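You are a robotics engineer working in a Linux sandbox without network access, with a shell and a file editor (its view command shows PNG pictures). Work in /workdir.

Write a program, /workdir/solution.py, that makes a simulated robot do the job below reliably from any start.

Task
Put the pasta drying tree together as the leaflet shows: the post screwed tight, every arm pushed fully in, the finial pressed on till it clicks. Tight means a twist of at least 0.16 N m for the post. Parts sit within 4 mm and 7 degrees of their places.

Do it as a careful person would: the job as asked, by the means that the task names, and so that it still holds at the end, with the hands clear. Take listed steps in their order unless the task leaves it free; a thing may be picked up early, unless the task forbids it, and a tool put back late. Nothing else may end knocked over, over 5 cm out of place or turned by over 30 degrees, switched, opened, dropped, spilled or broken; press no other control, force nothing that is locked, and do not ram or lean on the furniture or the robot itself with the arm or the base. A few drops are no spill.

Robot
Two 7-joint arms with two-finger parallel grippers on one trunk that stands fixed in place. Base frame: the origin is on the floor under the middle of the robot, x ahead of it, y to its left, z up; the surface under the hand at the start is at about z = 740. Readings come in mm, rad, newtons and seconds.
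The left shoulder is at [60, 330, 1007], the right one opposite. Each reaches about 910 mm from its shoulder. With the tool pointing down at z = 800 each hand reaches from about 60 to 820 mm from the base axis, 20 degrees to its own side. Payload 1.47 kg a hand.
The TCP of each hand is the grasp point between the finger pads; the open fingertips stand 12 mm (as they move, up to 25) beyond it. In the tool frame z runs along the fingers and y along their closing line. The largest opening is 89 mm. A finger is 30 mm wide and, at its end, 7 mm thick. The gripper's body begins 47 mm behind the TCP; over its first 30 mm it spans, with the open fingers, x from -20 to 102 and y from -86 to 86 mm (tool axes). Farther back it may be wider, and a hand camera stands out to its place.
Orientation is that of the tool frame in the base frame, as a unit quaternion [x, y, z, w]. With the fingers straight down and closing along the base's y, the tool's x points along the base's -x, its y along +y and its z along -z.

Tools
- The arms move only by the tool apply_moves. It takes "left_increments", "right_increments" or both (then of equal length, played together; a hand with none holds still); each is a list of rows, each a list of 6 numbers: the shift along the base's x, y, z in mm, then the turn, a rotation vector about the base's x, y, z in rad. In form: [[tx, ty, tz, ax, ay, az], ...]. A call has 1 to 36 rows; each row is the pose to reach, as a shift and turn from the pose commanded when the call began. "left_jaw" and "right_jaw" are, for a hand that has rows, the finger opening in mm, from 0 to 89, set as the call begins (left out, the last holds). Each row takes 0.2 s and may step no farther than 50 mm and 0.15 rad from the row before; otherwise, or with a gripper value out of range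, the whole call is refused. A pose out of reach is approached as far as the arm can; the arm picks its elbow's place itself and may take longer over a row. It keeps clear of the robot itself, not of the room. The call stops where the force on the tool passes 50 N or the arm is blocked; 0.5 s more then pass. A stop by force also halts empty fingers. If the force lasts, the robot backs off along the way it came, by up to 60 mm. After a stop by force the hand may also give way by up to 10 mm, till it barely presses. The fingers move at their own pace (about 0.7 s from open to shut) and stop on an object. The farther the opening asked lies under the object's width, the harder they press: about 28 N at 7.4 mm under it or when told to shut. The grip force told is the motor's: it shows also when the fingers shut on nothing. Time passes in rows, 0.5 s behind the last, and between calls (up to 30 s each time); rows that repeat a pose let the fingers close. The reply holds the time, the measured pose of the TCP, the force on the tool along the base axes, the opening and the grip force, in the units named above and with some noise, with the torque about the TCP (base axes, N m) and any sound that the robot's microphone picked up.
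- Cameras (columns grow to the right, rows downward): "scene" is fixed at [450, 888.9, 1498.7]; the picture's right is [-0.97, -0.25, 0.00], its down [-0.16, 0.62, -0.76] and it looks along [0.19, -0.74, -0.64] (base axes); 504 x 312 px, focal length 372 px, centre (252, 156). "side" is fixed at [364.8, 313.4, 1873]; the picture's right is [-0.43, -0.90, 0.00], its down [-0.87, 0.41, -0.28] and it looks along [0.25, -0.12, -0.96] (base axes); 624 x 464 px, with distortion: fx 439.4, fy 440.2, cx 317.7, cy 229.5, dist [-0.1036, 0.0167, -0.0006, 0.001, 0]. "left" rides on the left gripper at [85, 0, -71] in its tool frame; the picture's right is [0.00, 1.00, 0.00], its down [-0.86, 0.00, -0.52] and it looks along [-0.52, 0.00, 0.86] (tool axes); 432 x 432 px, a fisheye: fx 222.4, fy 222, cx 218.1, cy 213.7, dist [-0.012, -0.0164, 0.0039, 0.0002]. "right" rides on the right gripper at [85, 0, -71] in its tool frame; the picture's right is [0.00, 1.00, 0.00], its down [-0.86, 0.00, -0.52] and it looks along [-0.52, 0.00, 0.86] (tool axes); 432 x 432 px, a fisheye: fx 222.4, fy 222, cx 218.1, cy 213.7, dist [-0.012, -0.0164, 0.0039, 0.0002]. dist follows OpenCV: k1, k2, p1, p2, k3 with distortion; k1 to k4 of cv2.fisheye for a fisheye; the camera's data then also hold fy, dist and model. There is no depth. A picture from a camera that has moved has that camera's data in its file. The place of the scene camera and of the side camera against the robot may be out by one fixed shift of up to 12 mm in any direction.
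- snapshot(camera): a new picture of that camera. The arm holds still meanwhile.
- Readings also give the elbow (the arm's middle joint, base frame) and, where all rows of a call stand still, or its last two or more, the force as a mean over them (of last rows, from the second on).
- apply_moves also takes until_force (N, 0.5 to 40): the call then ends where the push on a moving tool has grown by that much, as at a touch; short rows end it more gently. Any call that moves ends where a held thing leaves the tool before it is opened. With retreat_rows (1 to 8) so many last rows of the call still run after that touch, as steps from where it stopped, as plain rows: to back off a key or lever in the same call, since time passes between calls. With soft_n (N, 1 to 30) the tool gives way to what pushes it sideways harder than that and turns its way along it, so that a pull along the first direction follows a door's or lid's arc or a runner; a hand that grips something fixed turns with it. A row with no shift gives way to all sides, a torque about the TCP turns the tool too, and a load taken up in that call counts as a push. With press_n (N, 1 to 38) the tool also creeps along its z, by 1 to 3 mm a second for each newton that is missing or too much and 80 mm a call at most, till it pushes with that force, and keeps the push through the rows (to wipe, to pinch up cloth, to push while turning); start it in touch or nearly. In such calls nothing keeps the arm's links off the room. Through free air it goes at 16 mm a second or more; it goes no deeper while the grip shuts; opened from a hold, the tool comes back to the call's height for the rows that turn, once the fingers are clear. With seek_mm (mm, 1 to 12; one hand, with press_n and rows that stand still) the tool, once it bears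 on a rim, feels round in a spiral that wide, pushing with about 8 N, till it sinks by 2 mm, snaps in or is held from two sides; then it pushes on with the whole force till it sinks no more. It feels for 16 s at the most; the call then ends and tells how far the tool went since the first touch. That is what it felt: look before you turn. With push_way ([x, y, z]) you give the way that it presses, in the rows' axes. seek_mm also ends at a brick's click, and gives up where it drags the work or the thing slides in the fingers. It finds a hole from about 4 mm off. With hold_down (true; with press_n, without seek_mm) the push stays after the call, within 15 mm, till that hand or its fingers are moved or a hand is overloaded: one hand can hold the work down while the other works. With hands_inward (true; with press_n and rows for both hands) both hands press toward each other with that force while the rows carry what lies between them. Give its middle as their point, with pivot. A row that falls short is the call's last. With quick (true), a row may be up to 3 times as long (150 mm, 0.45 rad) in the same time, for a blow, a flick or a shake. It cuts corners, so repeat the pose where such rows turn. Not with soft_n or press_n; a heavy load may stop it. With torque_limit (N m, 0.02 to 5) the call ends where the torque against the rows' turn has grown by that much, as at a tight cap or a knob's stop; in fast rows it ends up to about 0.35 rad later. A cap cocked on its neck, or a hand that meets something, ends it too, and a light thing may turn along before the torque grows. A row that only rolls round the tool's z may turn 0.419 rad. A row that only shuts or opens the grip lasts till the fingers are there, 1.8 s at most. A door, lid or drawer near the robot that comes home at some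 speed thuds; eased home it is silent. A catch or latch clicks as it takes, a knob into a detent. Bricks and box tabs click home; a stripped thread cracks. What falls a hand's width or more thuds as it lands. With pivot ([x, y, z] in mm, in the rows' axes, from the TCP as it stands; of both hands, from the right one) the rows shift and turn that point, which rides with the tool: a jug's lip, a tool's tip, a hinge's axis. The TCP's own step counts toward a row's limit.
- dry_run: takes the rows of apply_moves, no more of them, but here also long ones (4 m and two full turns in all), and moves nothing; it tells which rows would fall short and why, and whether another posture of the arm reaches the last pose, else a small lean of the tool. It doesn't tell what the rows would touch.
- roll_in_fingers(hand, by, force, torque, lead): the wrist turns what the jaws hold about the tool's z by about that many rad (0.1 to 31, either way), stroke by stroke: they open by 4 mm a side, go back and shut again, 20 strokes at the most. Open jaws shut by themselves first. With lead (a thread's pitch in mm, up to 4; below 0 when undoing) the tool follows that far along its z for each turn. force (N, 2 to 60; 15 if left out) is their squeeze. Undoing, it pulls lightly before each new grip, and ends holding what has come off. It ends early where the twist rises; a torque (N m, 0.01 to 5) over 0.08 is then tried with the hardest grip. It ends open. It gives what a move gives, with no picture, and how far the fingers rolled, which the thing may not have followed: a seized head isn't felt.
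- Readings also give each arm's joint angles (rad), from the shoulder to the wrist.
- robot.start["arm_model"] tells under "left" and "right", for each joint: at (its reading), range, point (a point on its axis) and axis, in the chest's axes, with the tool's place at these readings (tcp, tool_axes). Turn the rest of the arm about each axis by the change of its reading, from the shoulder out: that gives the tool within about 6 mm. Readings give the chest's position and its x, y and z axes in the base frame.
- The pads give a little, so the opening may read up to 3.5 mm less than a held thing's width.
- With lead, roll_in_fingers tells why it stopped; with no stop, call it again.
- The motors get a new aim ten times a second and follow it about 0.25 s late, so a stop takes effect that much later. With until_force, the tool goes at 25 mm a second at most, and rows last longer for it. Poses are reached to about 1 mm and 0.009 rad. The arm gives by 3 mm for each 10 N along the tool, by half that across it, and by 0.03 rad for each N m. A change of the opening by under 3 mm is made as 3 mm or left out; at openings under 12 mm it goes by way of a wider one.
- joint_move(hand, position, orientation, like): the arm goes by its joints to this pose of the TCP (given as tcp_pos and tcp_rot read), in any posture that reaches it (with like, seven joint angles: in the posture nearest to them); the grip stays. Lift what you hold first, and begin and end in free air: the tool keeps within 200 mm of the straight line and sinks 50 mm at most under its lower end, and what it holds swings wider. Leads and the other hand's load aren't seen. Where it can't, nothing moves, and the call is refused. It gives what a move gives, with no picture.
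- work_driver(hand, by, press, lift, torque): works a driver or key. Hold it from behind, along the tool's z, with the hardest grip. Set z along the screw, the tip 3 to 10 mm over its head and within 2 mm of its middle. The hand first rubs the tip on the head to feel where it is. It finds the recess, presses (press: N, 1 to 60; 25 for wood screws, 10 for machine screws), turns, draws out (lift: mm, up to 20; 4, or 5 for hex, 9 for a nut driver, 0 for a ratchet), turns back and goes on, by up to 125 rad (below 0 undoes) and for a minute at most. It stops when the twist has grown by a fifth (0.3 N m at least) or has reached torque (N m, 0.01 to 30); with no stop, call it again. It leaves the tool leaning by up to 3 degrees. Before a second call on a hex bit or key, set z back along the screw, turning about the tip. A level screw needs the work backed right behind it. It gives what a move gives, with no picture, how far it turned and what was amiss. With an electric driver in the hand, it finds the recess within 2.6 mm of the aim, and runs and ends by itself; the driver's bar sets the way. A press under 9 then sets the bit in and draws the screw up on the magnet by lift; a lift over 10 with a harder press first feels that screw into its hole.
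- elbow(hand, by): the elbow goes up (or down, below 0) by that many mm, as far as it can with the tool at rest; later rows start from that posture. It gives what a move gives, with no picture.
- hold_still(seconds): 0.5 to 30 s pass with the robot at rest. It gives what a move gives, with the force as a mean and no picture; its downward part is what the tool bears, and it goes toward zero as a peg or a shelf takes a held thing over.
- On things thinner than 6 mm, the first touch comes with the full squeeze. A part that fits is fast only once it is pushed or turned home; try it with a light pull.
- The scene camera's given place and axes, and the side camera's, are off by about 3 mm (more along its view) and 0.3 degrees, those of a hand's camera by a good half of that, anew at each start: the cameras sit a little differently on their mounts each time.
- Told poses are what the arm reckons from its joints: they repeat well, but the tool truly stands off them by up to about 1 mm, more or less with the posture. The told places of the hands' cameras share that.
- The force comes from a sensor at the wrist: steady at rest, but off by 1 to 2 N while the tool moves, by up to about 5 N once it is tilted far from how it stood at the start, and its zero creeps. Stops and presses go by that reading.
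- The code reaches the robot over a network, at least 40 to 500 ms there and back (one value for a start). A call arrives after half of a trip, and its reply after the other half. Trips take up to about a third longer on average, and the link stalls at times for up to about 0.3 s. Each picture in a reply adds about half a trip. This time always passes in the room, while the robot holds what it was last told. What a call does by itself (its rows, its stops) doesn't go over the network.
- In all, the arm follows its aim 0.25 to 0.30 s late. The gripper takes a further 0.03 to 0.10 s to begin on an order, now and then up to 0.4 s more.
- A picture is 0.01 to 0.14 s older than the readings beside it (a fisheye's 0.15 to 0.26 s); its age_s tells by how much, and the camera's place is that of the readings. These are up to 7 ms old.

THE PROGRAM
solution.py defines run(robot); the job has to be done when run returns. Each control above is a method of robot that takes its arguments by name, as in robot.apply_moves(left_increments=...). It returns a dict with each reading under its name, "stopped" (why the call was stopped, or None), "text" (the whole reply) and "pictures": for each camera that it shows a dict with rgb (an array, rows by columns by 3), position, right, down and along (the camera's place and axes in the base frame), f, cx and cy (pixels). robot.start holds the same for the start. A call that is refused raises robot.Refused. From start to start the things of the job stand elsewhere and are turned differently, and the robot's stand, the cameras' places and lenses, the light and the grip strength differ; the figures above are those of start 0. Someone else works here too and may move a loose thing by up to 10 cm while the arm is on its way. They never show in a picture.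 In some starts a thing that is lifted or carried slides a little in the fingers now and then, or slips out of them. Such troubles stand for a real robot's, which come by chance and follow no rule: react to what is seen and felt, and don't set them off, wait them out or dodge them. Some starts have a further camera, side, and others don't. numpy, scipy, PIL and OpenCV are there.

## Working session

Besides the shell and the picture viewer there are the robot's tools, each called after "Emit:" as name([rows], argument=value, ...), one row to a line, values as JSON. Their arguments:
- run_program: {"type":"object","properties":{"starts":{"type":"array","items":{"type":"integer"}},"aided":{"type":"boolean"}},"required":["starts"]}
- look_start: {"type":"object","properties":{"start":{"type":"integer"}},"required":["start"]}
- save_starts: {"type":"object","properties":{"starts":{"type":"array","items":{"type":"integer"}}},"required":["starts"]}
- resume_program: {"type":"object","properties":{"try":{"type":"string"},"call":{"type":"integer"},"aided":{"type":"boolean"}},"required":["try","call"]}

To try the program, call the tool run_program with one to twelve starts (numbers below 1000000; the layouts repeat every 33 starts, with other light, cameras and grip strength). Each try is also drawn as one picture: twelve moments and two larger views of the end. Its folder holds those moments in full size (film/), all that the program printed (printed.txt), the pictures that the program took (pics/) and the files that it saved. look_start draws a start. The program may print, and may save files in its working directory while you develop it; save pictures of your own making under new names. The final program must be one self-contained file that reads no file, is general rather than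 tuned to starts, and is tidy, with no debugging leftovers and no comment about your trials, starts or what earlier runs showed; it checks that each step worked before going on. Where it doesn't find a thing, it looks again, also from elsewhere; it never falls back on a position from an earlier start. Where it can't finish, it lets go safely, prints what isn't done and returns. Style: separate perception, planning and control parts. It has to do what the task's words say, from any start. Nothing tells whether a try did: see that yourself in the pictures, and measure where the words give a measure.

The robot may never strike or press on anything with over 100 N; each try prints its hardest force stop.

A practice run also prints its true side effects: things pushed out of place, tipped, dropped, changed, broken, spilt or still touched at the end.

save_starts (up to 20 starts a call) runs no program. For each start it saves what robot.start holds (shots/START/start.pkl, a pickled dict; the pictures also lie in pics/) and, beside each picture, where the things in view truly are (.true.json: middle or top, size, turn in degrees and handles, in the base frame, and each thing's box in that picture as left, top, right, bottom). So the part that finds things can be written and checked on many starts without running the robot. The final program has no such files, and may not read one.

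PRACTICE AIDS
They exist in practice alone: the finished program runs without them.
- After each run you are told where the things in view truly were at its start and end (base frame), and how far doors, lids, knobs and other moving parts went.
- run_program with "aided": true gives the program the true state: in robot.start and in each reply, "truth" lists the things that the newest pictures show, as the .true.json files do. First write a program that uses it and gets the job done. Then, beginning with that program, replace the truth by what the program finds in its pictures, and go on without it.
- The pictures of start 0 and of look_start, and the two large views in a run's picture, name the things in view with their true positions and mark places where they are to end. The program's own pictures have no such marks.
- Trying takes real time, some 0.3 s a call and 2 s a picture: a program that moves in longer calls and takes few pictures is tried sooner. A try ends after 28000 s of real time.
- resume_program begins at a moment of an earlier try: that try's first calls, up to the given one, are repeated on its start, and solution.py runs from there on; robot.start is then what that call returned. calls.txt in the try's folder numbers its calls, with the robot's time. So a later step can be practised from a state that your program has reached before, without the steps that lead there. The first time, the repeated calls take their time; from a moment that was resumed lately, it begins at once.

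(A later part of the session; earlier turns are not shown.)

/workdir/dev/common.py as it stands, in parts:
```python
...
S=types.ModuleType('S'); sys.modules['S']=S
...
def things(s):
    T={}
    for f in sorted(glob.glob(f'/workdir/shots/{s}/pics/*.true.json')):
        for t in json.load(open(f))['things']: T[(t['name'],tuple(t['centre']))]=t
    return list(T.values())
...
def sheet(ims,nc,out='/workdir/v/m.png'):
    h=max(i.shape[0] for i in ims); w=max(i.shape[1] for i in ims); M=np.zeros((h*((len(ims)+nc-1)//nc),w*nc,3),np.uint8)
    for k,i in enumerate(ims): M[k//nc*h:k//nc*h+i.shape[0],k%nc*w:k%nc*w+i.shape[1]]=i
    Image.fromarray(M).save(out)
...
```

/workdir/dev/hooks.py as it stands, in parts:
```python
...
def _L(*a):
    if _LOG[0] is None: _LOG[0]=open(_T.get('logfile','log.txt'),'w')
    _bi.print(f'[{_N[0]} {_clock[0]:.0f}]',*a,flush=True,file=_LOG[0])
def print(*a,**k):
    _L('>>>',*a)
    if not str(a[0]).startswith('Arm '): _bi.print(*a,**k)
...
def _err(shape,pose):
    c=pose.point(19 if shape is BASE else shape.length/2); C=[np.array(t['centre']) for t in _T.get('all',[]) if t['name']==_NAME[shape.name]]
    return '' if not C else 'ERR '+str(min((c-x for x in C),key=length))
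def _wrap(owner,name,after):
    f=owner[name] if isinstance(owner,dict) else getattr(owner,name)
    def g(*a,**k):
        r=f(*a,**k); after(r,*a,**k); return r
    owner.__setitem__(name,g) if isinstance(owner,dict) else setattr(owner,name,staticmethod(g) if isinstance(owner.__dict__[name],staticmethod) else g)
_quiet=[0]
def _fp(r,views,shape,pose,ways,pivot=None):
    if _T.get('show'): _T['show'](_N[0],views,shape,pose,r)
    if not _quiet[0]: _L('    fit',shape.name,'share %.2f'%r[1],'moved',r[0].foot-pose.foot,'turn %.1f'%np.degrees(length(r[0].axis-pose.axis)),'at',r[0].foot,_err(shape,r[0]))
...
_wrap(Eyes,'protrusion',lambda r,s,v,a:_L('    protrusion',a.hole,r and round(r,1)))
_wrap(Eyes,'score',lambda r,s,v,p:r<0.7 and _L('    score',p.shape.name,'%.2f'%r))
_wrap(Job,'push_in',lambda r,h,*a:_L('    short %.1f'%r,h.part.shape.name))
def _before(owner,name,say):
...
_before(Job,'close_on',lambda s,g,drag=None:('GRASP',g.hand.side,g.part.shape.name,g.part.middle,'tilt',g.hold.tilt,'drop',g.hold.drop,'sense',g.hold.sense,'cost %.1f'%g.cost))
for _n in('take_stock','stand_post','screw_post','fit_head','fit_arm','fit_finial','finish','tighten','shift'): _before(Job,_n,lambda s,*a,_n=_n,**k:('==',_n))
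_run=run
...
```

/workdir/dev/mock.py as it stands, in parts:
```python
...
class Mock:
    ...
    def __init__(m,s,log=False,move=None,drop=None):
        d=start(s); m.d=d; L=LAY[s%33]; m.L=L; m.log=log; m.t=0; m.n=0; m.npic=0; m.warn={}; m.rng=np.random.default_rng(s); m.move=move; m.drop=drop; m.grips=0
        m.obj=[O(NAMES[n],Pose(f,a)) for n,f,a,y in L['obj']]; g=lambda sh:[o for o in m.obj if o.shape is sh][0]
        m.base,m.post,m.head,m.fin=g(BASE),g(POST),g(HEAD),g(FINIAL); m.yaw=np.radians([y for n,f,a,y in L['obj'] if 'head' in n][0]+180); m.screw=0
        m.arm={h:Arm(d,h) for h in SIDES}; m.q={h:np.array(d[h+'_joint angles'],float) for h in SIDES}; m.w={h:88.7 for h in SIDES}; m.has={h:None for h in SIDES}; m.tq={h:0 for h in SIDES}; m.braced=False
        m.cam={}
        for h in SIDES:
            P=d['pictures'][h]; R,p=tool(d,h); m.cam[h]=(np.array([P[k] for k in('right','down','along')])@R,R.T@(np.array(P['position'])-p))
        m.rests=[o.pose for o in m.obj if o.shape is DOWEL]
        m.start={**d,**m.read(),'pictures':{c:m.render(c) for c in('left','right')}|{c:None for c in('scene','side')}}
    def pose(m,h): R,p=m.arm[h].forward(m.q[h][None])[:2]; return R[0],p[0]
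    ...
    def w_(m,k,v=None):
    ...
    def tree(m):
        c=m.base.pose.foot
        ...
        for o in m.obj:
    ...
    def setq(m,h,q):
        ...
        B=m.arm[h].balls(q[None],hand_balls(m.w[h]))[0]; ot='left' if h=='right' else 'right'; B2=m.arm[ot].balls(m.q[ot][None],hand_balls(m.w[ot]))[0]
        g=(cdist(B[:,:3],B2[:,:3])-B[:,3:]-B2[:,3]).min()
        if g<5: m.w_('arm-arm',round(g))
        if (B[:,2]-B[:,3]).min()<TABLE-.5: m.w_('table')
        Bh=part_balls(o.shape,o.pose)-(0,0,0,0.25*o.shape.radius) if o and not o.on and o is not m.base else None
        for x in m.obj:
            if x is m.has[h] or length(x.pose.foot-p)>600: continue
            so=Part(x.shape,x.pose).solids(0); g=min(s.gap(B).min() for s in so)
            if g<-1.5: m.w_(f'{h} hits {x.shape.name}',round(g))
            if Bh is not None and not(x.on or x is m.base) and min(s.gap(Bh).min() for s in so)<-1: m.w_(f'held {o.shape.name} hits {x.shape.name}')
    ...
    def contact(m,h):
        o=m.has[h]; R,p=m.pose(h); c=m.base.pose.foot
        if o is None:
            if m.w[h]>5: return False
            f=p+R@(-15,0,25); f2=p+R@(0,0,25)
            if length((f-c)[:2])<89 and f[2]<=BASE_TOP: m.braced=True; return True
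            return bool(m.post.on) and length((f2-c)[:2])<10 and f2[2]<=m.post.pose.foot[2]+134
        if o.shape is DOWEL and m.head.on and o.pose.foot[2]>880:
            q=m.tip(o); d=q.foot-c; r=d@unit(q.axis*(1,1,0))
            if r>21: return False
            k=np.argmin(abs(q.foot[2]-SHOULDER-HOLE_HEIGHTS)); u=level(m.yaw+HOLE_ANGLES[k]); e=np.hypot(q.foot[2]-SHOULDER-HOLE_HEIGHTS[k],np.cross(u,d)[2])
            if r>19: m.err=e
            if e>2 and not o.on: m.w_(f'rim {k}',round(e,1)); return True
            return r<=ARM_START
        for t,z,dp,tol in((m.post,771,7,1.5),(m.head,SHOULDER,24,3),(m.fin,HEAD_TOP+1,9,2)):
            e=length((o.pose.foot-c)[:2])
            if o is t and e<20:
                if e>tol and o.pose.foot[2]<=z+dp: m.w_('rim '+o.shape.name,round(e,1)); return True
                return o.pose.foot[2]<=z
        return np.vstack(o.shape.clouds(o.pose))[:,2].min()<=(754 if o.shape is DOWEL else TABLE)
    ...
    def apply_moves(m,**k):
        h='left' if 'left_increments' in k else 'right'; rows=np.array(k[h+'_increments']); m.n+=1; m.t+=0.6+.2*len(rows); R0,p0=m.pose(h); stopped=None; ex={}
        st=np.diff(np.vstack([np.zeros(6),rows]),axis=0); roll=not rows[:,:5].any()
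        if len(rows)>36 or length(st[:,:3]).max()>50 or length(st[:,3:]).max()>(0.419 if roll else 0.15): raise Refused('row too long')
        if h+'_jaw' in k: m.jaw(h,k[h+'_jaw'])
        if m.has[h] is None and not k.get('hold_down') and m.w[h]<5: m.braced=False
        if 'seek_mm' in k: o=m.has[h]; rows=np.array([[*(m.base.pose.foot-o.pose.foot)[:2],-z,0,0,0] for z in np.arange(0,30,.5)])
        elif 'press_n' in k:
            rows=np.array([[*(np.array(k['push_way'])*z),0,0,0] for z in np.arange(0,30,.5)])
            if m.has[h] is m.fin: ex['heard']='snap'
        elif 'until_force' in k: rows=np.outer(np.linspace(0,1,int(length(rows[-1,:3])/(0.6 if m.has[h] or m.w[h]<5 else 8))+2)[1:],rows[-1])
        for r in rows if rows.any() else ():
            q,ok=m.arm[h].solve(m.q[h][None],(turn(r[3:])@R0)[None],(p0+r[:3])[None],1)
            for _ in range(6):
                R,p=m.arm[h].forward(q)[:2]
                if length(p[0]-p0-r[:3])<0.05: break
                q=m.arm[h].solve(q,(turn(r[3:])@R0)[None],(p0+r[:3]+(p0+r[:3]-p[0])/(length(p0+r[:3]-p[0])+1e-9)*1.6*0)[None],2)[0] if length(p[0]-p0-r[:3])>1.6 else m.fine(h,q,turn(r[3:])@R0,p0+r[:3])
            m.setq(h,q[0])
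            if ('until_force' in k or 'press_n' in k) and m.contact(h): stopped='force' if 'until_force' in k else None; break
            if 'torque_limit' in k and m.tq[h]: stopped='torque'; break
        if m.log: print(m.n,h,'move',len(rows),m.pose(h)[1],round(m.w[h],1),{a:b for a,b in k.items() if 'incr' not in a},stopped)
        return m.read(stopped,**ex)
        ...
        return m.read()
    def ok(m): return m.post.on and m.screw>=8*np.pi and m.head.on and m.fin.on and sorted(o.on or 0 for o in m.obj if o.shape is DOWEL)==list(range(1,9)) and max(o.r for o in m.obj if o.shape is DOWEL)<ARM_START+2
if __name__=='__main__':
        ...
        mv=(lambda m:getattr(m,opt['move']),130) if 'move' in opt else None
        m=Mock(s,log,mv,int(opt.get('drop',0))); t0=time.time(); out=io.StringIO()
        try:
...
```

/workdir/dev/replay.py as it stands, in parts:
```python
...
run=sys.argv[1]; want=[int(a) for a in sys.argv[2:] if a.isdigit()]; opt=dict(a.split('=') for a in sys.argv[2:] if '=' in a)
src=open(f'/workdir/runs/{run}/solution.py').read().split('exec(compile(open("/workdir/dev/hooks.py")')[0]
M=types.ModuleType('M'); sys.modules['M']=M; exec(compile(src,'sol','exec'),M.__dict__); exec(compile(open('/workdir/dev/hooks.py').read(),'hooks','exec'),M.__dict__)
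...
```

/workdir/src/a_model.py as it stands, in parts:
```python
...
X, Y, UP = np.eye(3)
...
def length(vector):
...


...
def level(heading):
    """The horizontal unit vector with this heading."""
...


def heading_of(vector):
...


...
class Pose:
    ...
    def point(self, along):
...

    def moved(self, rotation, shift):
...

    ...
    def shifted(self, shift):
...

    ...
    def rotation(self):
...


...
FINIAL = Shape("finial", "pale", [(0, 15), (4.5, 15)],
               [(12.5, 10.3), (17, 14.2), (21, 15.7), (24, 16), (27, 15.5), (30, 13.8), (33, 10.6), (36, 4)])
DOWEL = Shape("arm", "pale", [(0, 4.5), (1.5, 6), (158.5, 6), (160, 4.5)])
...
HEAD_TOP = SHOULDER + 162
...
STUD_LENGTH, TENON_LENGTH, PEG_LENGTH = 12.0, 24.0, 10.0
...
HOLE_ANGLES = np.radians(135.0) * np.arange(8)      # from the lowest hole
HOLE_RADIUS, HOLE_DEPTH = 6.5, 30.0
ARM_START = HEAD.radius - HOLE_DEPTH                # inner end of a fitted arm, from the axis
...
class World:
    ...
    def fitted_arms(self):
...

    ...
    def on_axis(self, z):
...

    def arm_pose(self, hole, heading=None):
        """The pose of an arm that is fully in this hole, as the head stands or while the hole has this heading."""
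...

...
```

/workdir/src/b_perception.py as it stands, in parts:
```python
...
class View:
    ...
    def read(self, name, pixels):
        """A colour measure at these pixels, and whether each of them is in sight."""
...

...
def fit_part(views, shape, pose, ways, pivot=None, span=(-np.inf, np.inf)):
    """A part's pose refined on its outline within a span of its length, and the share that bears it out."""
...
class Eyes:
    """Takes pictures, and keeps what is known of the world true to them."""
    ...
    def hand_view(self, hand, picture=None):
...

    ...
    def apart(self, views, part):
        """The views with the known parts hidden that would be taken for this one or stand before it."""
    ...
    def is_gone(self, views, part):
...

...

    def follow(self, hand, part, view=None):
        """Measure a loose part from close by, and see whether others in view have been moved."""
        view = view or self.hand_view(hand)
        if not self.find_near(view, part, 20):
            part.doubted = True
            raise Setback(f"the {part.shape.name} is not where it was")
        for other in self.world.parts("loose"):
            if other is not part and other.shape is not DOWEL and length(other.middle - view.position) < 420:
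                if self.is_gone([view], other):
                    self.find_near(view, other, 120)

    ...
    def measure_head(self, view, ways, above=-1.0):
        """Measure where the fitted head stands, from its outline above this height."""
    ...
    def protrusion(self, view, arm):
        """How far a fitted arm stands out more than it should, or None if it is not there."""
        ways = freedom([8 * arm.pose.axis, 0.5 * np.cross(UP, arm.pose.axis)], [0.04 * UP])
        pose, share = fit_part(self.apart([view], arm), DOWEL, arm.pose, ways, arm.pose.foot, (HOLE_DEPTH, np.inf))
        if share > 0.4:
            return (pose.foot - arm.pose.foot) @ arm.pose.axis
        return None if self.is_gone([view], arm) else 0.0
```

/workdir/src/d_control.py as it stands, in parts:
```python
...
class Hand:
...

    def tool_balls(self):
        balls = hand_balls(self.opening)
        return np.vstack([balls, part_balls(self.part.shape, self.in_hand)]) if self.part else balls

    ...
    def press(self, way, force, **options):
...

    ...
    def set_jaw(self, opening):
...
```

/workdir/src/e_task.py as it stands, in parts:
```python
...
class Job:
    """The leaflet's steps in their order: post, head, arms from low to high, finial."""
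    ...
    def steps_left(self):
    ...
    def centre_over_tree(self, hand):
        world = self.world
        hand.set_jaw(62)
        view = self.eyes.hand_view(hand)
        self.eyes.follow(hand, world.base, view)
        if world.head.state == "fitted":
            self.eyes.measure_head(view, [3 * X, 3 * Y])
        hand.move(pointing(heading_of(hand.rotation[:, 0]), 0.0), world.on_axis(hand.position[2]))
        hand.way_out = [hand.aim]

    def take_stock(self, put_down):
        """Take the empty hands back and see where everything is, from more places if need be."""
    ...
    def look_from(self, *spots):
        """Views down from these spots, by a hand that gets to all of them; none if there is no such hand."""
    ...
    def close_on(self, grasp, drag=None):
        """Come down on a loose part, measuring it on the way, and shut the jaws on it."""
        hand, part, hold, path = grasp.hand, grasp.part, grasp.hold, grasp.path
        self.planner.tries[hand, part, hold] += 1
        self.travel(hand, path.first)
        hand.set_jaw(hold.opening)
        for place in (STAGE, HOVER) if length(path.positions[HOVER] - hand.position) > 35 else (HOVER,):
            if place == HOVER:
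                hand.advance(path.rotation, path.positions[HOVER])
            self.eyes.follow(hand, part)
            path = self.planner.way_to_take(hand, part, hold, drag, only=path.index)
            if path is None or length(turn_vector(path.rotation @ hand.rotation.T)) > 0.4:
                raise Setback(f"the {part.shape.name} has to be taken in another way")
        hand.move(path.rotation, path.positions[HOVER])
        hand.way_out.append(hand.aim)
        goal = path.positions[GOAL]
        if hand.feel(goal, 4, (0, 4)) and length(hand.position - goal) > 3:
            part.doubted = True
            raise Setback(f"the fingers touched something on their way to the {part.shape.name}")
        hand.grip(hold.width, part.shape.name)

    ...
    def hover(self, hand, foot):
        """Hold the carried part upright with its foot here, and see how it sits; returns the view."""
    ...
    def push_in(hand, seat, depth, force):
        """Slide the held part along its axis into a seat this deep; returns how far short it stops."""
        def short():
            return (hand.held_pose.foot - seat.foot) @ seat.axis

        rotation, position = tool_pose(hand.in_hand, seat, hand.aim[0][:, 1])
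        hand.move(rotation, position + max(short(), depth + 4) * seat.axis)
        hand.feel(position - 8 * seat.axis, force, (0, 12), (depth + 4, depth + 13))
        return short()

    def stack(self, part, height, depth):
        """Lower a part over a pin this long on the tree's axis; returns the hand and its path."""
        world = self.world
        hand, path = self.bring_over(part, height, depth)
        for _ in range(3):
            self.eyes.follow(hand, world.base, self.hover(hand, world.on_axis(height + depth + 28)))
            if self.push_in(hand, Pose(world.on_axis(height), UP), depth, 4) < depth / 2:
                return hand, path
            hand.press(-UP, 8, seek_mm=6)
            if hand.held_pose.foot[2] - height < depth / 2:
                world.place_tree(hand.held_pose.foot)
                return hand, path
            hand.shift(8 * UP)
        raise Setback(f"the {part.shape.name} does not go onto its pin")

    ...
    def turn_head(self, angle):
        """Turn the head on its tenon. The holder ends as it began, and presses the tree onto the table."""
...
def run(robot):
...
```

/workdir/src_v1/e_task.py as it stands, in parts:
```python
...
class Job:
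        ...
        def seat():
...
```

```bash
            hand.withdraw()
            self.eyes.follow(hand, world.base)
        raise Setback("the base does not come to a good place")

    def stand_post(self):
        world = self.world
        self.place_base()
        hand, path = self.stack(world.post, BASE_TOP + THREAD_LENGTH, STUD_LENGTH - THREAD_LENGTH)
        self.leave(hand, Pose(world.on_axis(BASE_TOP + THREAD_LENGTH), UP), "fitted", path)
        self.to_turn = 2 * np.pi * (THREAD_TURNS + 0.3)

    def screw_post(self):
        """Run the post down its thread, then tighten it while the other hand holds the base down."""
        world = self.world
        hand = self.come_over_tree(SHOULDER + 10)
        top = hand.position[2]
        try:
            if hand.feel(world.on_axis(SHOULDER + 10), 5):
                raise Setback("the fingers touched something on their way to the post")
            self.run_down(hand)
            world.place_tree(hand.position)
            self.tighten(hand)
        finally:
            hand.way_out = [(hand.aim[0], at_height(hand.position, top))]
        hand.withdraw()
        hand.way_out = [hand.aim]
        proud = self.touch_top(hand, SHOULDER + TENON_LENGTH)
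        hand.withdraw()
        if proud is None or proud > THREAD_LENGTH / 2:
            self.to_turn = 2 * np.pi * THREAD_TURNS
            raise Setback("the post is not down on the base")
        self.tight = True

    def grip_post(self, hand):
        try:
            hand.grip(2 * POST.radius, "post")
        except Setback:
            if hand.opening < 15:
                self.world.post.lose()
            raise

    def run_down(self, hand):
        """Turn the post in long strokes. The base is free and turns along once the post is down."""
        while self.to_turn > 0:
            hand.roll(hand.roll_room(1))
            self.grip_post(hand)
            hand.shift(-UP)
            stroke = hand.roll_room(-1)
            if hand.roll(-stroke):
                raise Setback("the post does not turn")
            self.to_turn -= stroke
            hand.release()

    def tighten(self, hand):
        helper = hand.other
        away = heading_of(hand.position - helper.arm.shoulder)
        hand.roll(np.clip((away + 0.3 - heading_of(hand.rotation[:, 0])) % (2 * np.pi), 0.9, hand.roll_room(1)))
        hand.busy = True
        path = self.planner.way_to_brace(helper)
        helper.set_jaw(0)
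        self.go_to(helper, path, "the rim of the base")
        helper.advance(path.rotation, path.positions[HOVER])
        if not helper.feel(path.positions[GOAL] - 8 * UP, 3, (0, 10)):
            raise Setback("the base is not felt under the fingers")
        helper.press(-UP, 15, hold_down=True)
        for _ in range(9):
            slack, start = hand.torque[2], hand.rotation
            self.grip_post(hand)
            hand.roll(-0.8, step=0.04, torque_limit=TIGHTENING)
            twist = abs(hand.torque[2] - slack)
            hand.release()
            if twist >= TIGHT:
                print(f"The post is tight, at {twist:.2f} N m.")
                helper.withdraw()
                return
            hand.roll(turn_vector(start @ hand.rotation.T)[2])
        self.to_turn = 2 * np.pi * THREAD_TURNS
        raise Setback("the post does not get tight")

    # ---- the head and the arms ----------------------------------------------

    def fit_head(self):
        world = self.world
        hand, path = self.stack(world.head, SHOULDER, TENON_LENGTH)
        if abs(hand.held_pose.foot[2] - SHOULDER) > 3:
            hand.press(-UP, 12)
        if hand.held_pose.foot[2] - SHOULDER > 4:
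            raise Setback("the head does not go all the way down")
        self.leave(hand, Pose(world.on_axis(SHOULDER), UP), "fitted", path)

    def fit_arm(self):
        """Fit an arm to the lowest empty hole, and look whether it is fully in."""
        world = self.world
        self.require(world.base)
        holes = sorted(set(range(len(world.arms))) - {arm.hole for arm in world.fitted_arms()})
        hand = self.fetch_arm(holes)
        arm, path = hand.part, self.face_hole(hand, hand.in_hand, holes[0])
        home = self.insert_arm(hand, holes[0])
        arm.hole = holes[0]
        self.proud.append(arm)
        self.leave(hand, world.arm_pose(arm.hole), "fitted", path)
        world.turn_head(world.hole_heading)
        protrusion = self.eyes.protrusion(self.eyes.hand_view(hand), arm)
        if protrusion is None:
            self.miss(arm)
        if home and protrusion < 2.5:
            self.proud.remove(arm)
        print(f"Arm {arm.hole + 1} is in its hole.")

    def miss(self, arm):
        self.proud = [other for other in self.proud if other is not arm]
        arm.lose()
        raise Setback("an arm has not stayed in its hole")

    def fetch_arm(self, holes):
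        """Get an arm into a hand and settle which hand holds the head; returns the hand with the arm."""
        world, planner = self.world, self.planner
        for _ in range(4):
            for hand in self.hands:
                if hand.part:
                    self.station = planner.station(hand, hand.in_hand, holes)
                    if self.station:
                        return hand
                    self.put_down(hand)
            arms = [arm for arm in world.parts("loose") if arm.shape is DOWEL]
            if not arms:
                raise Setback("no further arm can be found")
            if station := self.station:
                hand = station.holder.other
                own = [arm for arm in arms if arm.middle[1] * np.sign(hand.arm.shoulder[1]) > 0]
                if grasp := self.best_arm(own, hand, lambda *held: planner.way_to_hole(*held, holes[0], station)):
                    self.take(grasp)
                    return hand
                self.leave_station()
            grasps = [grasp for hand in self.hands if (grasp := self.best_arm(arms, hand))]
            for grasp in sorted(grasps, key=lambda grasp: grasp.cost):
                if planner.station(grasp.hand, tip_first(DOWEL, grasp.hold.in_hand()), holes):
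                    self.take(grasp)
                    break
            else:
                self.shift(arms, self.tree_disc())
        raise Setback("no arm can be brought to the head")

    def best_arm(self, arms, hand, onward=None):
        grasps = [self.planner.grasp(arm, "fit", [hand], onward) for arm in arms]
        return min(filter(None, grasps), key=lambda grasp: grasp.cost, default=None)

    def leave_station(self):
        self.station = None
        for hand in self.hands:
            hand.withdraw()

    def face_hole(self, hand, in_hand, hole):
        """Bring the hand before the head, and have the other turn a hole toward it; returns the way in."""
        world, station, holder = self.world, self.station, hand.other
        path = self.planner.way_to_hole(hand, in_hand, hole, station)
        self.go_to(hand, path, "the head")
        if not holder.busy:
            hand.busy = True
            self.travel(holder, station.holder_path.first)
            self.centre_over_tree(holder)
            if holder.feel(world.on_axis(HOLDER_HEIGHT), 4):
                raise Setback("the fingers touched something on their way to the head")
            holder.busy = True
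        if world.hole_heading is None:
            self.find_holes(hand)
        self.turn_head(wrap(station.heading - world.hole_heading - HOLE_ANGLES[hole]))
        return path

    def find_holes(self, hand):
        """Look at the bare head from the side, turning it if its holes do not show well."""
        heading = self.station.heading
        hand.advance(hand.aim[0], hand.aim[1] - 110 * level(heading) + 25 * UP)
        for _ in range(4):
            view = self.eyes.hand_view(hand)
            self.eyes.measure_head(view, [2 * level(heading + np.pi / 2)])
            if self.eyes.measure_holes(view):
                return hand.withdraw()
            self.turn_head(1.2)
        raise Setback("the holes in the head cannot be made out")

    def turn_head(self, angle):
        """Turn the head on its tenon. The holder ends as it began, and presses the tree onto the table."""
        world, holder = self.world, self.station.holder
        holder.release()
        self.eyes.measure_head(self.eyes.hand_view(holder), [2 * X, 2 * Y])
        holder.move(self.station.holder_path.rotation, world.on_axis(HOLDER_HEIGHT))
        top = holder.way_out[0][1][2]
        try:
            run_up = np.sign(angle) * min(abs(angle), holder.roll_room(-np.sign(angle)))
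            holder.roll(-run_up)
            holder.grip(2 * HEAD.radius, "head")
            start = holder.rotation
            holder.roll(angle, step=0.2)
            if world.hole_heading is not None:
                world.turn_head(world.hole_heading + heading_of(holder.rotation[:, 0]) - heading_of(start[:, 0]))
            if abs(angle - run_up) > 0.05:
                holder.release()
                holder.roll(run_up - angle)
                holder.grip(2 * HEAD.radius, "head")
        finally:
            holder.way_out = [(holder.aim[0], at_height(holder.position, top))]
        holder.shift(-2.5 * UP)

    def insert_arm(self, hand, hole):
        """Push the held arm into a hole; tells whether it went to the bottom.

        If it meets the rim it has slid in the fingers: it is measured anew, then tried higher and lower.
        """
        world, eyes = self.world, self.eyes

        def stand_off(gap):
            seat = world.arm_pose(hole)
            return tool_pose(hand.in_hand, seat.shifted((HOLE_DEPTH + gap) * seat.axis), hand.aim[0][:, 1])

        hand.advance(*stand_off(45))
        for attempt, pitch in enumerate((0, 0, 0.045, -0.045, 0.09, -0.09, 0.135)):
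            if attempt < 2:
                hand.move(*stand_off(12), pace=0.4)
                view = eyes.hand_view(hand)
                eyes.measure_head(view, [2 * np.cross(UP, world.arm_pose(hole).axis)])
                eyes.measure_held(hand, view, touched=attempt > 0)
                rise, measured = attempt * eyes.measure_hole(view, hole), hand.in_hand
            hand.in_hand = measured.turned(pitch * Y, ARM_GRIP)
            short = self.push_in(hand, world.arm_pose(hole).shifted(rise * UP), HOLE_DEPTH, 5)
            if short < HOLE_DEPTH - 12:
                return -6.5 < short < 3
            if short > HOLE_DEPTH - 6 and attempt == 0:
                hand.in_hand = hand.in_hand.shifted((HOLE_DEPTH - short) * hand.in_hand.axis)
            hand.way_out[1:] = [stand_off(12)]
        raise Setback("the arm does not go into its hole")

    def push_arm(self):
        """Push home an arm that stands out, with shut fingers on its end."""
        world, arm = self.world, self.proud[0]
        self.require(world.base)
        if not (self.station and self.planner.way_to_hole(self.station.holder.other, PUSHING, arm.hole, self.station)):
            self.leave_station()
            stations = [self.planner.station(hand, PUSHING, [arm.hole]) for hand in self.hands]
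            self.station = min(filter(None, stations), key=lambda station: station.cost, default=None)
        if self.station is None:
            raise Setback("the arm that stands out cannot be reached")
        hand = self.station.holder.other
        hand.set_jaw(0)
        path = self.face_hole(hand, PUSHING, arm.hole)
        if self.eyes.protrusion(self.eyes.hand_view(hand), arm) is None:
            self.miss(arm)
        rotation, position = tool_pose(PUSHING, world.arm_pose(arm.hole), path.rotation[:, 1])
        outward, position = level(heading_of(arm.pose.axis)), position - ARM_DROOP * DOWEL.length * UP
        hand.advance(rotation, position + 30 * outward)
        touched = hand.feel(position - 6 * outward, 5, (0, 14))
        if touched and (hand.position - position) @ outward > 2:
            hand.press(-outward, 7)
        short = (hand.position - position) @ outward
        hand.withdraw()
        if not touched or short > 3:
            raise Setback("the arm does not go fully in")
        self.proud.remove(arm)

    # ---- the finial ---------------------------------------------------------

    def stand_finial(self):
        """Set the finial on its peg. The fit is close, so it is tried at spots ever farther from the measured one."""
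        world = self.world
        self.leave_station()
        self.clicked = False
        for hand in self.hands:
            hand.clicked = False
        hand, path = self.bring_over(world.finial, HEAD_TOP, PEG_LENGTH)
        for spacing in (0.4, 0.5, 0.7):
            over = world.on_axis(HEAD_TOP + PEG_LENGTH + 20)
            self.hover(hand, over)
            view = self.hover(hand, over - 45 * level(heading_of(hand.rotation[:, 0])))
            self.eyes.measure_head(view, [3 * X, 3 * Y], above=140)
            for index in range(20):
                spot = world.on_axis(HEAD_TOP) + spacing * np.sqrt(index) * level(GOLDEN_ANGLE * index)
                if self.push_in(hand, Pose(spot, UP), PEG_LENGTH, 4) < PEG_LENGTH - 4:
                    world.place_tree(spot)
                    return self.leave(hand, Pose(spot, UP), "fitted", path)
            hand.shift(8 * UP)
        raise Setback("the finial does not go onto its peg")

    def press_finial(self):
        """Press on the ball with shut fingers, harder each time, till it clicks."""
        finial, top = self.world.finial, HEAD_TOP + FINIAL.length
        hand = self.come_over_tree(top + fingertip(0))
        proud = self.touch_top(hand, top)
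        if proud is None:
            finial.lose()
        elif proud > PEG_LENGTH - 2:
            finial.state, finial.pose = "loose", finial.pose.shifted(proud * UP)
        if finial.state != "fitted":
            raise Setback("the finial is not on its peg")
        for force in (12, 18, 25, 32, 38):
            if not (hand.clicked or hand.other.clicked):
                hand.press(-UP, force)
        self.clicked = hand.clicked or hand.other.clicked
        hand.withdraw()
        if not self.clicked:
            raise Setback("the finial does not click")
        print("The finial has clicked.")

    def look_over(self):
        """See from above that the finial is on and that every arm is still fully in."""
        world, eyes = self.world, self.eyes
        self.require(world.base)
        over = world.on_axis(HEAD_TOP + 200)
        views = self.look_from(over) or self.look_from(over - 80 * X)
        if not views:
            raise Setback("no hand gets over the tree to look at it")
        eyes.follow(None, world.base, views[0])
        eyes.measure_arms(views)
        for arm in world.fitted_arms():
            protrusion = eyes.protrusion(views[0], arm)
            if protrusion is None:
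                self.miss(arm)
            if protrusion > 2.5:
                self.proud.append(arm)
        self.checked = True


def run(robot):
    job = Job(robot)
    try:
        job.work()
    finally:
        job.finish()
EOF
python3 - <<'EOF'
p='/workdir/src/a_model.py'; s=open(p).read()
def rep(a,b):
    global s
    assert s.count(a)>=1,a
    s=s.replace(a,b)
rep('''    def arm_pose(self, hole, heading):
        """The pose of an arm that is fully in this hole while the hole has this heading."""
''','''    def arm_pose(self, hole, heading=None):
        """The pose of an arm that is fully in this hole, as the head stands or while the hole has this heading."""
        heading = self.hole_heading + HOLE_ANGLES[hole] if heading is None else heading
''')
rep('seat = self.arm_pose(arm.hole, hole_heading + HOLE_ANGLES[arm.hole])','seat = self.arm_pose(arm.hole)')
open(p,'w').write(s)
p='/workdir/src/c_planning.py'; s=open(p).read()
rep('''HOLDER_HEIGHT = HEAD_TOP + 4        # of the TCP of a hand that holds the head by its top
''','''HOLDER_HEIGHT = HEAD_TOP + 4        # of the TCP of a hand that holds the head by its top
ARM_GRIP = 54.0                     # how far from its tip an arm is held for fitting
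''')
rep('''        holds = [Hold(80 - 26 * sense, 12, 28, tilt, drop, sense, cost=abs(tilt - 45) / 20 + (11 - drop) / 4)
                 for tilt in (45, 35, 55) for drop in (11, 8, 4.5) for sense in (1, -1)]''','''        holds = [Hold(along, 12, 28, tilt, drop, sense, cost=abs(tilt - 45) / 20 + (11 - drop) / 4)
                 for tilt in (45, 35, 55) for drop in (11, 8, 4.5)
                 for along, sense in ((DOWEL.length - ARM_GRIP, 1), (ARM_GRIP, -1))]''')
open(p,'w').write(s)
p='/workdir/src/b_perception.py'; s=open(p).read()
rep('def measure_held(self, hand, view, touched):','def measure_held(self, hand, view, touched=False):')
open(p,'w').write(s)
EOF
grep -n "26 \* sense" src_v1/c_planning.py
```

```text
260:        holds = [Hold(80 - 26 * sense, 12, 28, tilt, drop, sense, cost=abs(tilt - 45) / 20 + (11 - drop) / 4)
```

```bash
cd /workdir && python3 - <<'EOF'
def edit(p):
    global s,path
    if 'path' in globals(): open(path,'w').write(s)
    path=p
    if p: s=open(p).read()
def rep(a,b):
    global s
    assert s.count(a)>=1,a
    s=s.replace(a,b)
edit('src/c_planning.py')
rep('ARM_GRIP = 54.0 ','ARM_GRIP = 106.0')
edit('src/b_perception.py')
rep('''    def follow(self, hand, part, view=None):
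        """Measure a loose part from close by, and see whether others in view have been moved."""
        view = view or self.hand_view(hand)
''','''    def follow(self, view, part):
        """Measure a loose part from close by, and see whether others in view have been moved."""
''')
rep('''        """How far a fitted arm stands out more than it should, or None if it is not there."""''','''        """Measure a fitted arm; returns how far it stands out more than it should, or None if it is not there."""''')
rep('''        if share > 0.4:
            return (pose.foot - arm.pose.foot) @ arm.pose.axis
        return None if self.is_gone([view], arm) else 0.0
''','''        if share < 0.4:
            return None if self.is_gone([view], arm) else 0.0
        protrusion = (pose.foot - arm.pose.foot) @ arm.pose.axis
        self.world.turn_head(heading_of(pose.axis) - HOLE_ANGLES[arm.hole])
        return protrusion
''')
edit('src/e_task.py')
rep('self.eyes.follow(hand, world.base, view)','self.eyes.follow(view, world.base)')
rep('self.eyes.follow(hand, part)','self.eyes.follow(self.eyes.hand_view(hand), part)')
rep('self.eyes.follow(hand, world.base)','self.eyes.follow(self.eyes.hand_view(hand), world.base)')
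rep('self.eyes.follow(hand, world.base, self.hover(hand, world.on_axis(height + depth + 28)))','self.eyes.follow(self.hover(hand, world.on_axis(height + depth + 28)), world.base)')
rep('eyes.follow(None, world.base, views[0])','eyes.follow(views[0], world.base)')
rep('See from above that the finial is on and that every arm is still fully in.','See from above that every arm is still fully in.')
rep('''            over = world.on_axis(HEAD_TOP + PEG_LENGTH + 20)
            self.hover(hand, over)
            view = self.hover(hand, over - 45 * level(heading_of(hand.rotation[:, 0])))
            self.eyes.measure_head(view, [3 * X, 3 * Y], above=140)
''','''            beside = world.on_axis(HEAD_TOP + PEG_LENGTH + 20) - 45 * level(heading_of(hand.rotation[:, 0]))
            self.eyes.measure_head(self.hover(hand, beside), [3 * X, 3 * Y], above=140)
''')
rep('(0, 0, 0.045, -0.045, 0.09, -0.09, 0.135)','(0, 0, -0.024, 0.024, -0.048, 0.048, -0.072)')
rep('''            short = self.push_in(hand, world.arm_pose(hole).shifted(rise * UP), HOLE_DEPTH, 5)
            if short < HOLE_DEPTH - 12:
                return -6.5 < short < 3
''','''            seat = world.arm_pose(hole).shifted(rise * UP)
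            short = self.push_in(hand, seat, HOLE_DEPTH, 5)
            if 3 < short < HOLE_DEPTH - 6:
                hand.press(-seat.axis, 7)
                short = hand.short_of(seat)
            if short < 10:
                return -6.5 < short < 3
''')
rep('''        def short():
            return (hand.held_pose.foot - seat.foot) @ seat.axis

''','')
rep('max(short(), depth + 4)','max(hand.short_of(seat), depth + 4)')
rep('        return short()\n','        return hand.short_of(seat)\n')
edit('src/d_control.py')
rep('''    def tool_balls(self):''','''    def short_of(self, seat):
        """How far the held part still has to go along its axis to take this pose."""
        return (self.held_pose.foot - seat.foot) @ seat.axis

    def tool_balls(self):''')
edit('dev/hooks.py')
rep('def _fp(r,views,shape,pose,ways,pivot=None):','def _fp(r,views,shape,pose,ways,pivot=None,span=None):')
rep("_wrap(Eyes,'score',lambda r,s,v,p:r<0.7 and _L('    score',p.shape.name,'%.2f'%r))\n","_wrap(Eyes,'triangulate',lambda r,s,v,p:_L('    triangulated',p.shape.name,p.middle,p.pose.axis*100,_err(p.shape,p.pose)))\n_wrap(Job,'touch_top',lambda r,*a:_L('    proud',r))\n")
rep("'fit_finial','finish'","'push_arm','stand_finial','press_finial','look_over','inspect','finish'")
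edit('dev/mock.py')
rep('''            return bool(m.post.on) and length((f2-c)[:2])<10 and f2[2]<=m.post.pose.foot[2]+134''','''            if m.fin.on and length((f2-c)[:2])<10: return f2[2]<=HEAD_TOP+36
            e=p+R@(15,0,25)
            for x in m.obj:
                if x.shape is DOWEL and x.on:
                    d=e-x.pose.point(160)
                    if length(d)<5 and d@x.pose.axis<0: x.r=max(ARM_START,x.r+d@x.pose.axis); m.tree(); m.w_('pushed %d'%x.on,round(length(d),1)); return x.r<=ARM_START
            return bool(m.post.on) and length((f2-c)[:2])<10 and f2[2]<=m.post.pose.foot[2]+134''')
rep("(m.fin,HEAD_TOP+1,9,2)","(m.fin,HEAD_TOP+1,9,0.7)")
rep("            if m.has[h] is m.fin: ex['heard']='snap'","""            if m.fin.on and k['press_n']>15 and k['push_way'][2]<-.9:
                ex['heard']='snap'; m.snap=True
                for x in m.obj:
                    if x.shape is DOWEL and x.on in m.creep: x.r+=4
                m.tree()""")
rep("m.braced=False\n        m.cam","m.braced=False; m.snap=False; m.creep=()\n        m.cam")
rep("and m.fin.on and sorted","and m.snap and sorted")
rep("t0=time.time(); out=io.StringIO()","t0=time.time(); out=io.StringIO(); m.creep=eval(opt.get('creep','()'))")
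rep("            if g<-1.5: m.w_","            if g<-1.5 and not (m.w[h]<5 and x.on and x.shape in (DOWEL,FINIAL) and g>-4): m.w_")
edit(None)
EOF
cd dev && export OMP_NUM_THREADS=1 && (python3 mock.py 0 2 & python3 mock.py 5 9 creep=1,4; wait)
```

```text
5 FAIL sim 590s calls 343 pics 56 cpu 37s grips 11 {'left hits arm': (334, -6), 'pushed 1': (338, np.float64(0.8))} []
0 OK sim 584s calls 334 pics 55 cpu 40s grips 12 {} []
2 OK sim 570s calls 321 pics 53 cpu 34s grips 11 {} []
9 OK sim 578s calls 338 pics 55 cpu 43s grips 11 {'left hits arm': (318, -5), 'pushed 4': (323, np.float64(0.6)), 'pushed 1': (333, np.float64(0.7))} []
```

```bash
cd /workdir/dev && export OMP_NUM_THREADS=1 && cat > /tmp/t.py <<'EOF'
import sys; sys.path.insert(0,'/workdir/dev')
from mock import *
f=S.Eyes.protrusion
def g(s,v,a):
    r=f(s,v,a); print('prot',a.hole,r); 
    if s.world.finial.state=='fitted' and a.hole==7: Image.fromarray(m.lastpic['rgb']).resize((864,864)).save('/workdir/v/m.png')
    return r
S.Eyes.protrusion=g
m=Mock(5); m.creep=(1,4); S.run(m); print(m.warn)
EOF
python3 /tmp/t.py | grep -v Arm
```

```text
The post is tight, at 0.30 N m.
prot 0 -0.6193700368776566
prot 1 -0.3638044925007049
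prot 2 -0.3927572880961866
prot 3 -0.3322953901900158
prot 4 -0.45788074872847767
prot 5 -0.5399814823209673
prot 6 -0.5315614264516606
prot 7 -0.5718759878231601
The finial has clicked.
prot 5 -0.09867777231324121
prot 4 -0.359874298134879
prot 6 -0.16615232016812764
prot 7 0.596848973362961
prot 2 -0.35103160021518814
prot 1 -0.11414060567945986
prot 3 -0.0007513470049145946
prot 0 2.5923945656099563
prot 0 -0.0057264125878597315
The tree is put together.
{'left hits arm': (334, -6), 'pushed 1': (338, np.float64(0.8))}
```

View /workdir/v/m.png

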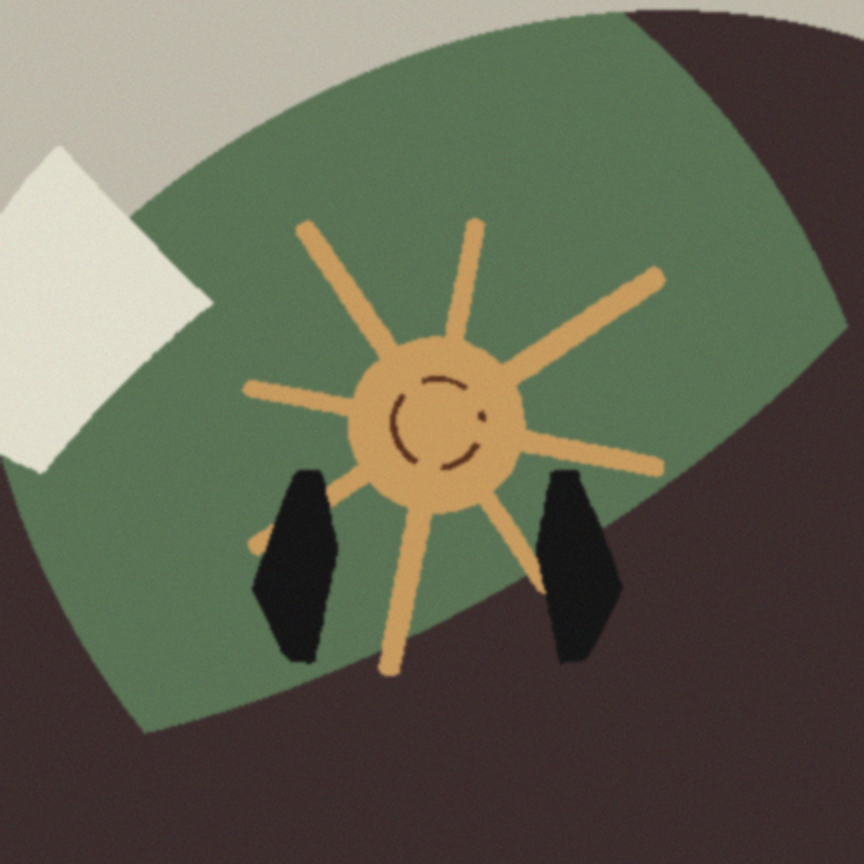

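```bash
cd /workdir && cat > dev/ed.py <<'EOF'
class Ed:
    def __init__(s,p): s.p='/workdir/'+p
    def __call__(s,a,b):
        t=open(s.p).read(); assert t.count(a)>=1,('MISSING',a); open(s.p,'w').write(t.replace(a,b))
A,B,C,D,E,H,M=(Ed(p) for p in ('src/a_model.py','src/b_perception.py','src/c_planning.py','src/d_control.py','src/e_task.py','dev/hooks.py','dev/mock.py'))
EOF
cd dev && python3 - <<'EOF'
from ed import *
B('def protrusion(self, view, arm):','def protrusion(self, views, arm):')
B('fit_part(self.apart([view], arm), DOWEL','fit_part(self.apart(views, arm), DOWEL')
B('self.is_gone([view], arm)','self.is_gone(views, arm)')
E('self.eyes.protrusion(self.eyes.hand_view(hand), arm)','self.eyes.protrusion([self.eyes.hand_view(hand)], arm)')
E('''        over = world.on_axis(HEAD_TOP + 200)
        views = self.look_from(over) or self.look_from(over - 80 * X)
''','''        for hand in self.hands:
            hand.set_jaw(0)
        over = world.on_axis(HEAD_TOP + 200)
        views = self.look_from(over + 35 * Y, over - 35 * Y) or self.look_from(over - 80 * X)
''')
E('eyes.protrusion(views[0], arm)','eyes.protrusion(views, arm)')
E('            if protrusion > 2.5:','            if protrusion > 1.8:')
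EOF
export OMP_NUM_THREADS=1; python3 /tmp/t.py | grep -v Arm | tail -14; (python3 mock.py $(seq 0 2 32) > /tmp/m0.txt & python3 mock.py $(seq 1 2 31) > /tmp/m1.txt; wait) ; sort -n /tmp/m0.txt /tmp/m1.txt
```

```text
prot 7 -0.5718759878231601
The finial has clicked.
prot 5 -0.71533224465862
prot 4 -0.34629704833975355
prot 6 -0.0091139775571982
prot 7 0.6299629696717146
prot 2 0.10871102100494175
prot 1 -0.43077348933118487
prot 3 3.337322517931877
prot 0 3.2295407353854246
prot 3 -0.03835142670211365
prot 0 -0.0004947382527681918
The tree is put together.
{'left hits arm': (333, -6), 'pushed 4': (338, np.float64(0.7)), 'pushed 1': (348, np.float64(0.8))}
Still running in the background as job /tmp/bash_jobs.1000/c4fee9ca92e9 (pid 4415).
```

```bash
cat /tmp/bash_jobs.1000/c4fee9ca92e9/rc 2>/dev/null; pgrep -af mock.py; sort -n /tmp/m0.txt /tmp/m1.txt | cut -c1-400
```

```text
0
0 OK sim 585s calls 336 pics 56 cpu 38s grips 12 {} []
1 OK sim 671s calls 374 pics 73 cpu 44s grips 12 {} ['Setback: the base is not where it was.', 'Setback: the next hole is not where it should be.']
2 OK sim 573s calls 323 pics 54 cpu 34s grips 11 {} []
3 OK sim 604s calls 346 pics 56 cpu 50s grips 12 {'rim finial': (325, np.float64(0.9))} []
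4 OK sim 525s calls 314 pics 51 cpu 47s grips 11 {} []
5 OK sim 554s calls 326 pics 54 cpu 36s grips 11 {} []
6 OK sim 608s calls 352 pics 56 cpu 59s grips 12 {} []
7 OK sim 563s calls 330 pics 54 cpu 42s grips 11 {} []
8 OK sim 579s calls 340 pics 56 cpu 38s grips 12 {'rim finial': (319, np.float64(0.8))} []
9 OK sim 531s calls 314 pics 51 cpu 41s grips 11 {} []
10 OK sim 542s calls 324 pics 54 cpu 32s grips 11 {} []
11 FAIL sim 596s calls 347 pics 78 cpu 43s grips 13 {} ['Setback: the base is not where it was.', 'Setback: the left hand has no way to the top of the tree.', 'Not done: the finial has not clicked; the tree has not been looked over.']
12 OK sim 557s calls 322 pics 51 cpu 40s grips 11 {} []
13 OK sim 587s calls 345 pics 56 cpu 40s grips 12 {} []
14 OK sim 558s calls 327 pics 54 cpu 39s grips 11 {} []
15 OK sim 594s calls 339 pics 56 cpu 41s grips 12 {} []
16 FAIL sim 27s calls 14 pics 24 cpu 51s grips 0 {} ['Setback: the post is out of reach.', 'Not done: the post is not on the base; the post is not screwed tight; the head is not on the post; only 0 of 8 arms are in; the finial is not on the head; the finial has not clicked; the tree has not been looked over.']
17 OK sim 541s calls 318 pics 51 cpu 38s grips 11 {} []
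18 OK sim 575s calls 322 pics 54 cpu 32s grips 11 {} []
19 OK sim 584s calls 345 pics 62 cpu 39s grips 12 {} ['Setback: the base is not where it was.']
20 OK sim 542s calls 317 pics 51 cpu 36s grips 11 {} []
21 OK sim 654s calls 374 pics 63 cpu 49s grips 12 {} ['Setback: the next hole is not where it should be.']
22 OK sim 585s calls 330 pics 54 cpu 35s grips 11 {'rim finial': (305, np.float64(1.1))} []
23 OK sim 577s calls 336 pics 53 cpu 40s grips 12 {} []
24 OK sim 534s calls 313 pics 51 cpu 33s grips 11 {} []
25 OK sim 587s calls 345 pics 56 cpu 32s grips 12 {} []
26 OK sim 555s calls 326 pics 54 cpu 31s grips 11 {} []
27 OK sim 555s calls 328 pics 54 cpu 36s grips 11 {} []
28 OK sim 528s calls 314 pics 51 cpu 34s grips 11 {} []
29 FAIL sim 26s calls 12 pics 23 cpu 28s grips 0 {} ['Setback: the post is out of reach.', 'Not done: the post is not on the base; the post is not screwed tight; the head is not on the post; only 0 of 8 arms are in; the finial is not on the head; the finial has not clicked; the tree has not been looked over.']
30 OK sim 567s calls 318 pics 54 cpu 30s grips 11 {} []
31 OK sim 570s calls 336 pics 55 cpu 33s grips 12 {} []
32 OK sim 592s calls 344 pics 56 cpu 47s grips 12 {} []
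```

```bash
cd /workdir/dev && export OMP_NUM_THREADS=1 && cat > dbg_set.py <<'EOF'
# python3 dbg_set.py LAYOUT : stop at the first setback, show the stack and the last picture
from mock import *
import traceback
s=int(sys.argv[1]); opt=dict(a.split('=') for a in sys.argv[2:] if '=' in a); m=Mock(s,False,(lambda m:getattr(m,opt['move']),130) if 'move' in opt else None,int(opt.get('drop',0))); job=S.Job(m); skip=int(opt.get('skip',0)); row=0
while job.steps_left():
    try:
        if row or not job.room_known: job.take_stock(row%2==0)
        job.steps_left()[0][1](); row=0
    except S.Setback as e:
        row+=1
        if skip: skip-=1; print('skipped',e); continue
        print(s,e,[f.name for f in traceback.extract_tb(e.__traceback__)],'arms',len(job.world.fitted_arms()),'base',job.world.base.pose and job.world.base.pose.foot,m.base.pose.foot,'front',job.world.front,job.world.wall,[(h.side,h.position) for h in job.hands])
        Image.fromarray(m.lastpic['rgb']).save(f'/workdir/v/s{s}.png'); break
EOF
(for s in 1 11 16; do python3 dbg_set.py $s; done & for s in 19 21 29; do python3 dbg_set.py $s; done; wait) | grep -v "^Arm\|^The"; python3 - <<'EOF'
from common import *
sheet([np.array(Image.open(f'/workdir/v/s{s}.png')) for s in (1,11,19,21)]+[cv2.resize(np.array(Image.open(glob.glob(f'/workdir/shots/{s}/pics/*scene.png')[0]).convert('RGB')),(432,268)) for s in (16,29)],3)
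for s in (16,29):
    for t in things(s):
        if 'dowel' not in t['name']: print(s,t['name'],t['centre'],t['yaw'])
EOF
```

```text
1 the base is not where it was ['<module>', 'stand_post', 'stack', 'bring_over', 'follow'] arms 0 base [540.08   0.04 740.  ] [539.85  -0.04 740.  ] front 438.0 1158.0 [('left', array([549.14,  15.73, 985.54])), ('right', array([ 353.72, -290.38, 1145.33]))]
19 the base is not where it was ['<module>', 'stand_post', 'stack', 'bring_over', 'follow'] arms 0 base [530.11 -39.97 740.  ] [529.83 -40.   740.  ] front 432.0 1146.0 [('left', array([539.18, -24.27, 985.5 ])), ('right', array([ 353.72, -290.46, 1145.33]))]
11 the base is not where it was ['<module>', 'stand_post', 'stack', 'bring_over', 'follow'] arms 0 base [580.02  -0.03 740.  ] [579.94   0.18 740.  ] front 480.0 1200.0 [('left', array([568.66,   6.52, 985.3 ])), ('right', array([ 353.72, -290.29, 1145.33]))]
16 the post is out of reach ['<module>', 'stand_post', 'stack', 'bring_over', 'fetch', 'shift'] arms 0 base [469.98  99.95 740.  ] [469.89 100.1  740.  ] front 336.0 1050.0 [('left', array([469.82,  99.97, 949.77])), ('right', array([ 353.72, -290.46, 1145.33]))]
21 the next hole is not where it should be ['<module>', 'fit_arm', 'insert_arm', 'measure_hole'] arms 6 base [539.89 -20.29 740.  ] [539.79 -19.98 740.  ] front 438.0 1158.0 [('left', array([ 539.87,  -20.24, 1039.52])), ('right', array([ 584.53, -158.26, 1025.52]))]
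29 the post is out of reach ['<module>', 'stand_post', 'stack', 'bring_over', 'fetch', 'shift'] arms 0 base [530.05  19.99 740.  ] [529.9   20.08 740.  ] front 390.0 1104.0 [('left', array([529.98,  20.06, 949.78])), ('right', array([ 353.72, -290.38, 1145.33]))]
16 round tree base [550.0, 134.0, 759.0] -109.0
16 drilled head [388.0, -107.0, 826.0] 26.0
16 post [763.0, 418.0, 761.0] 132.0
16 ball finial [606.0, 295.0, 758.0] 71.0
29 round tree base [626.0, 62.0, 759.0] -101.0
29 drilled head [517.0, -316.0, 826.0] 131.0
29 post [856.0, -31.0, 761.0] -60.0
29 ball finial [463.0, -154.0, 758.0] -168.0
```

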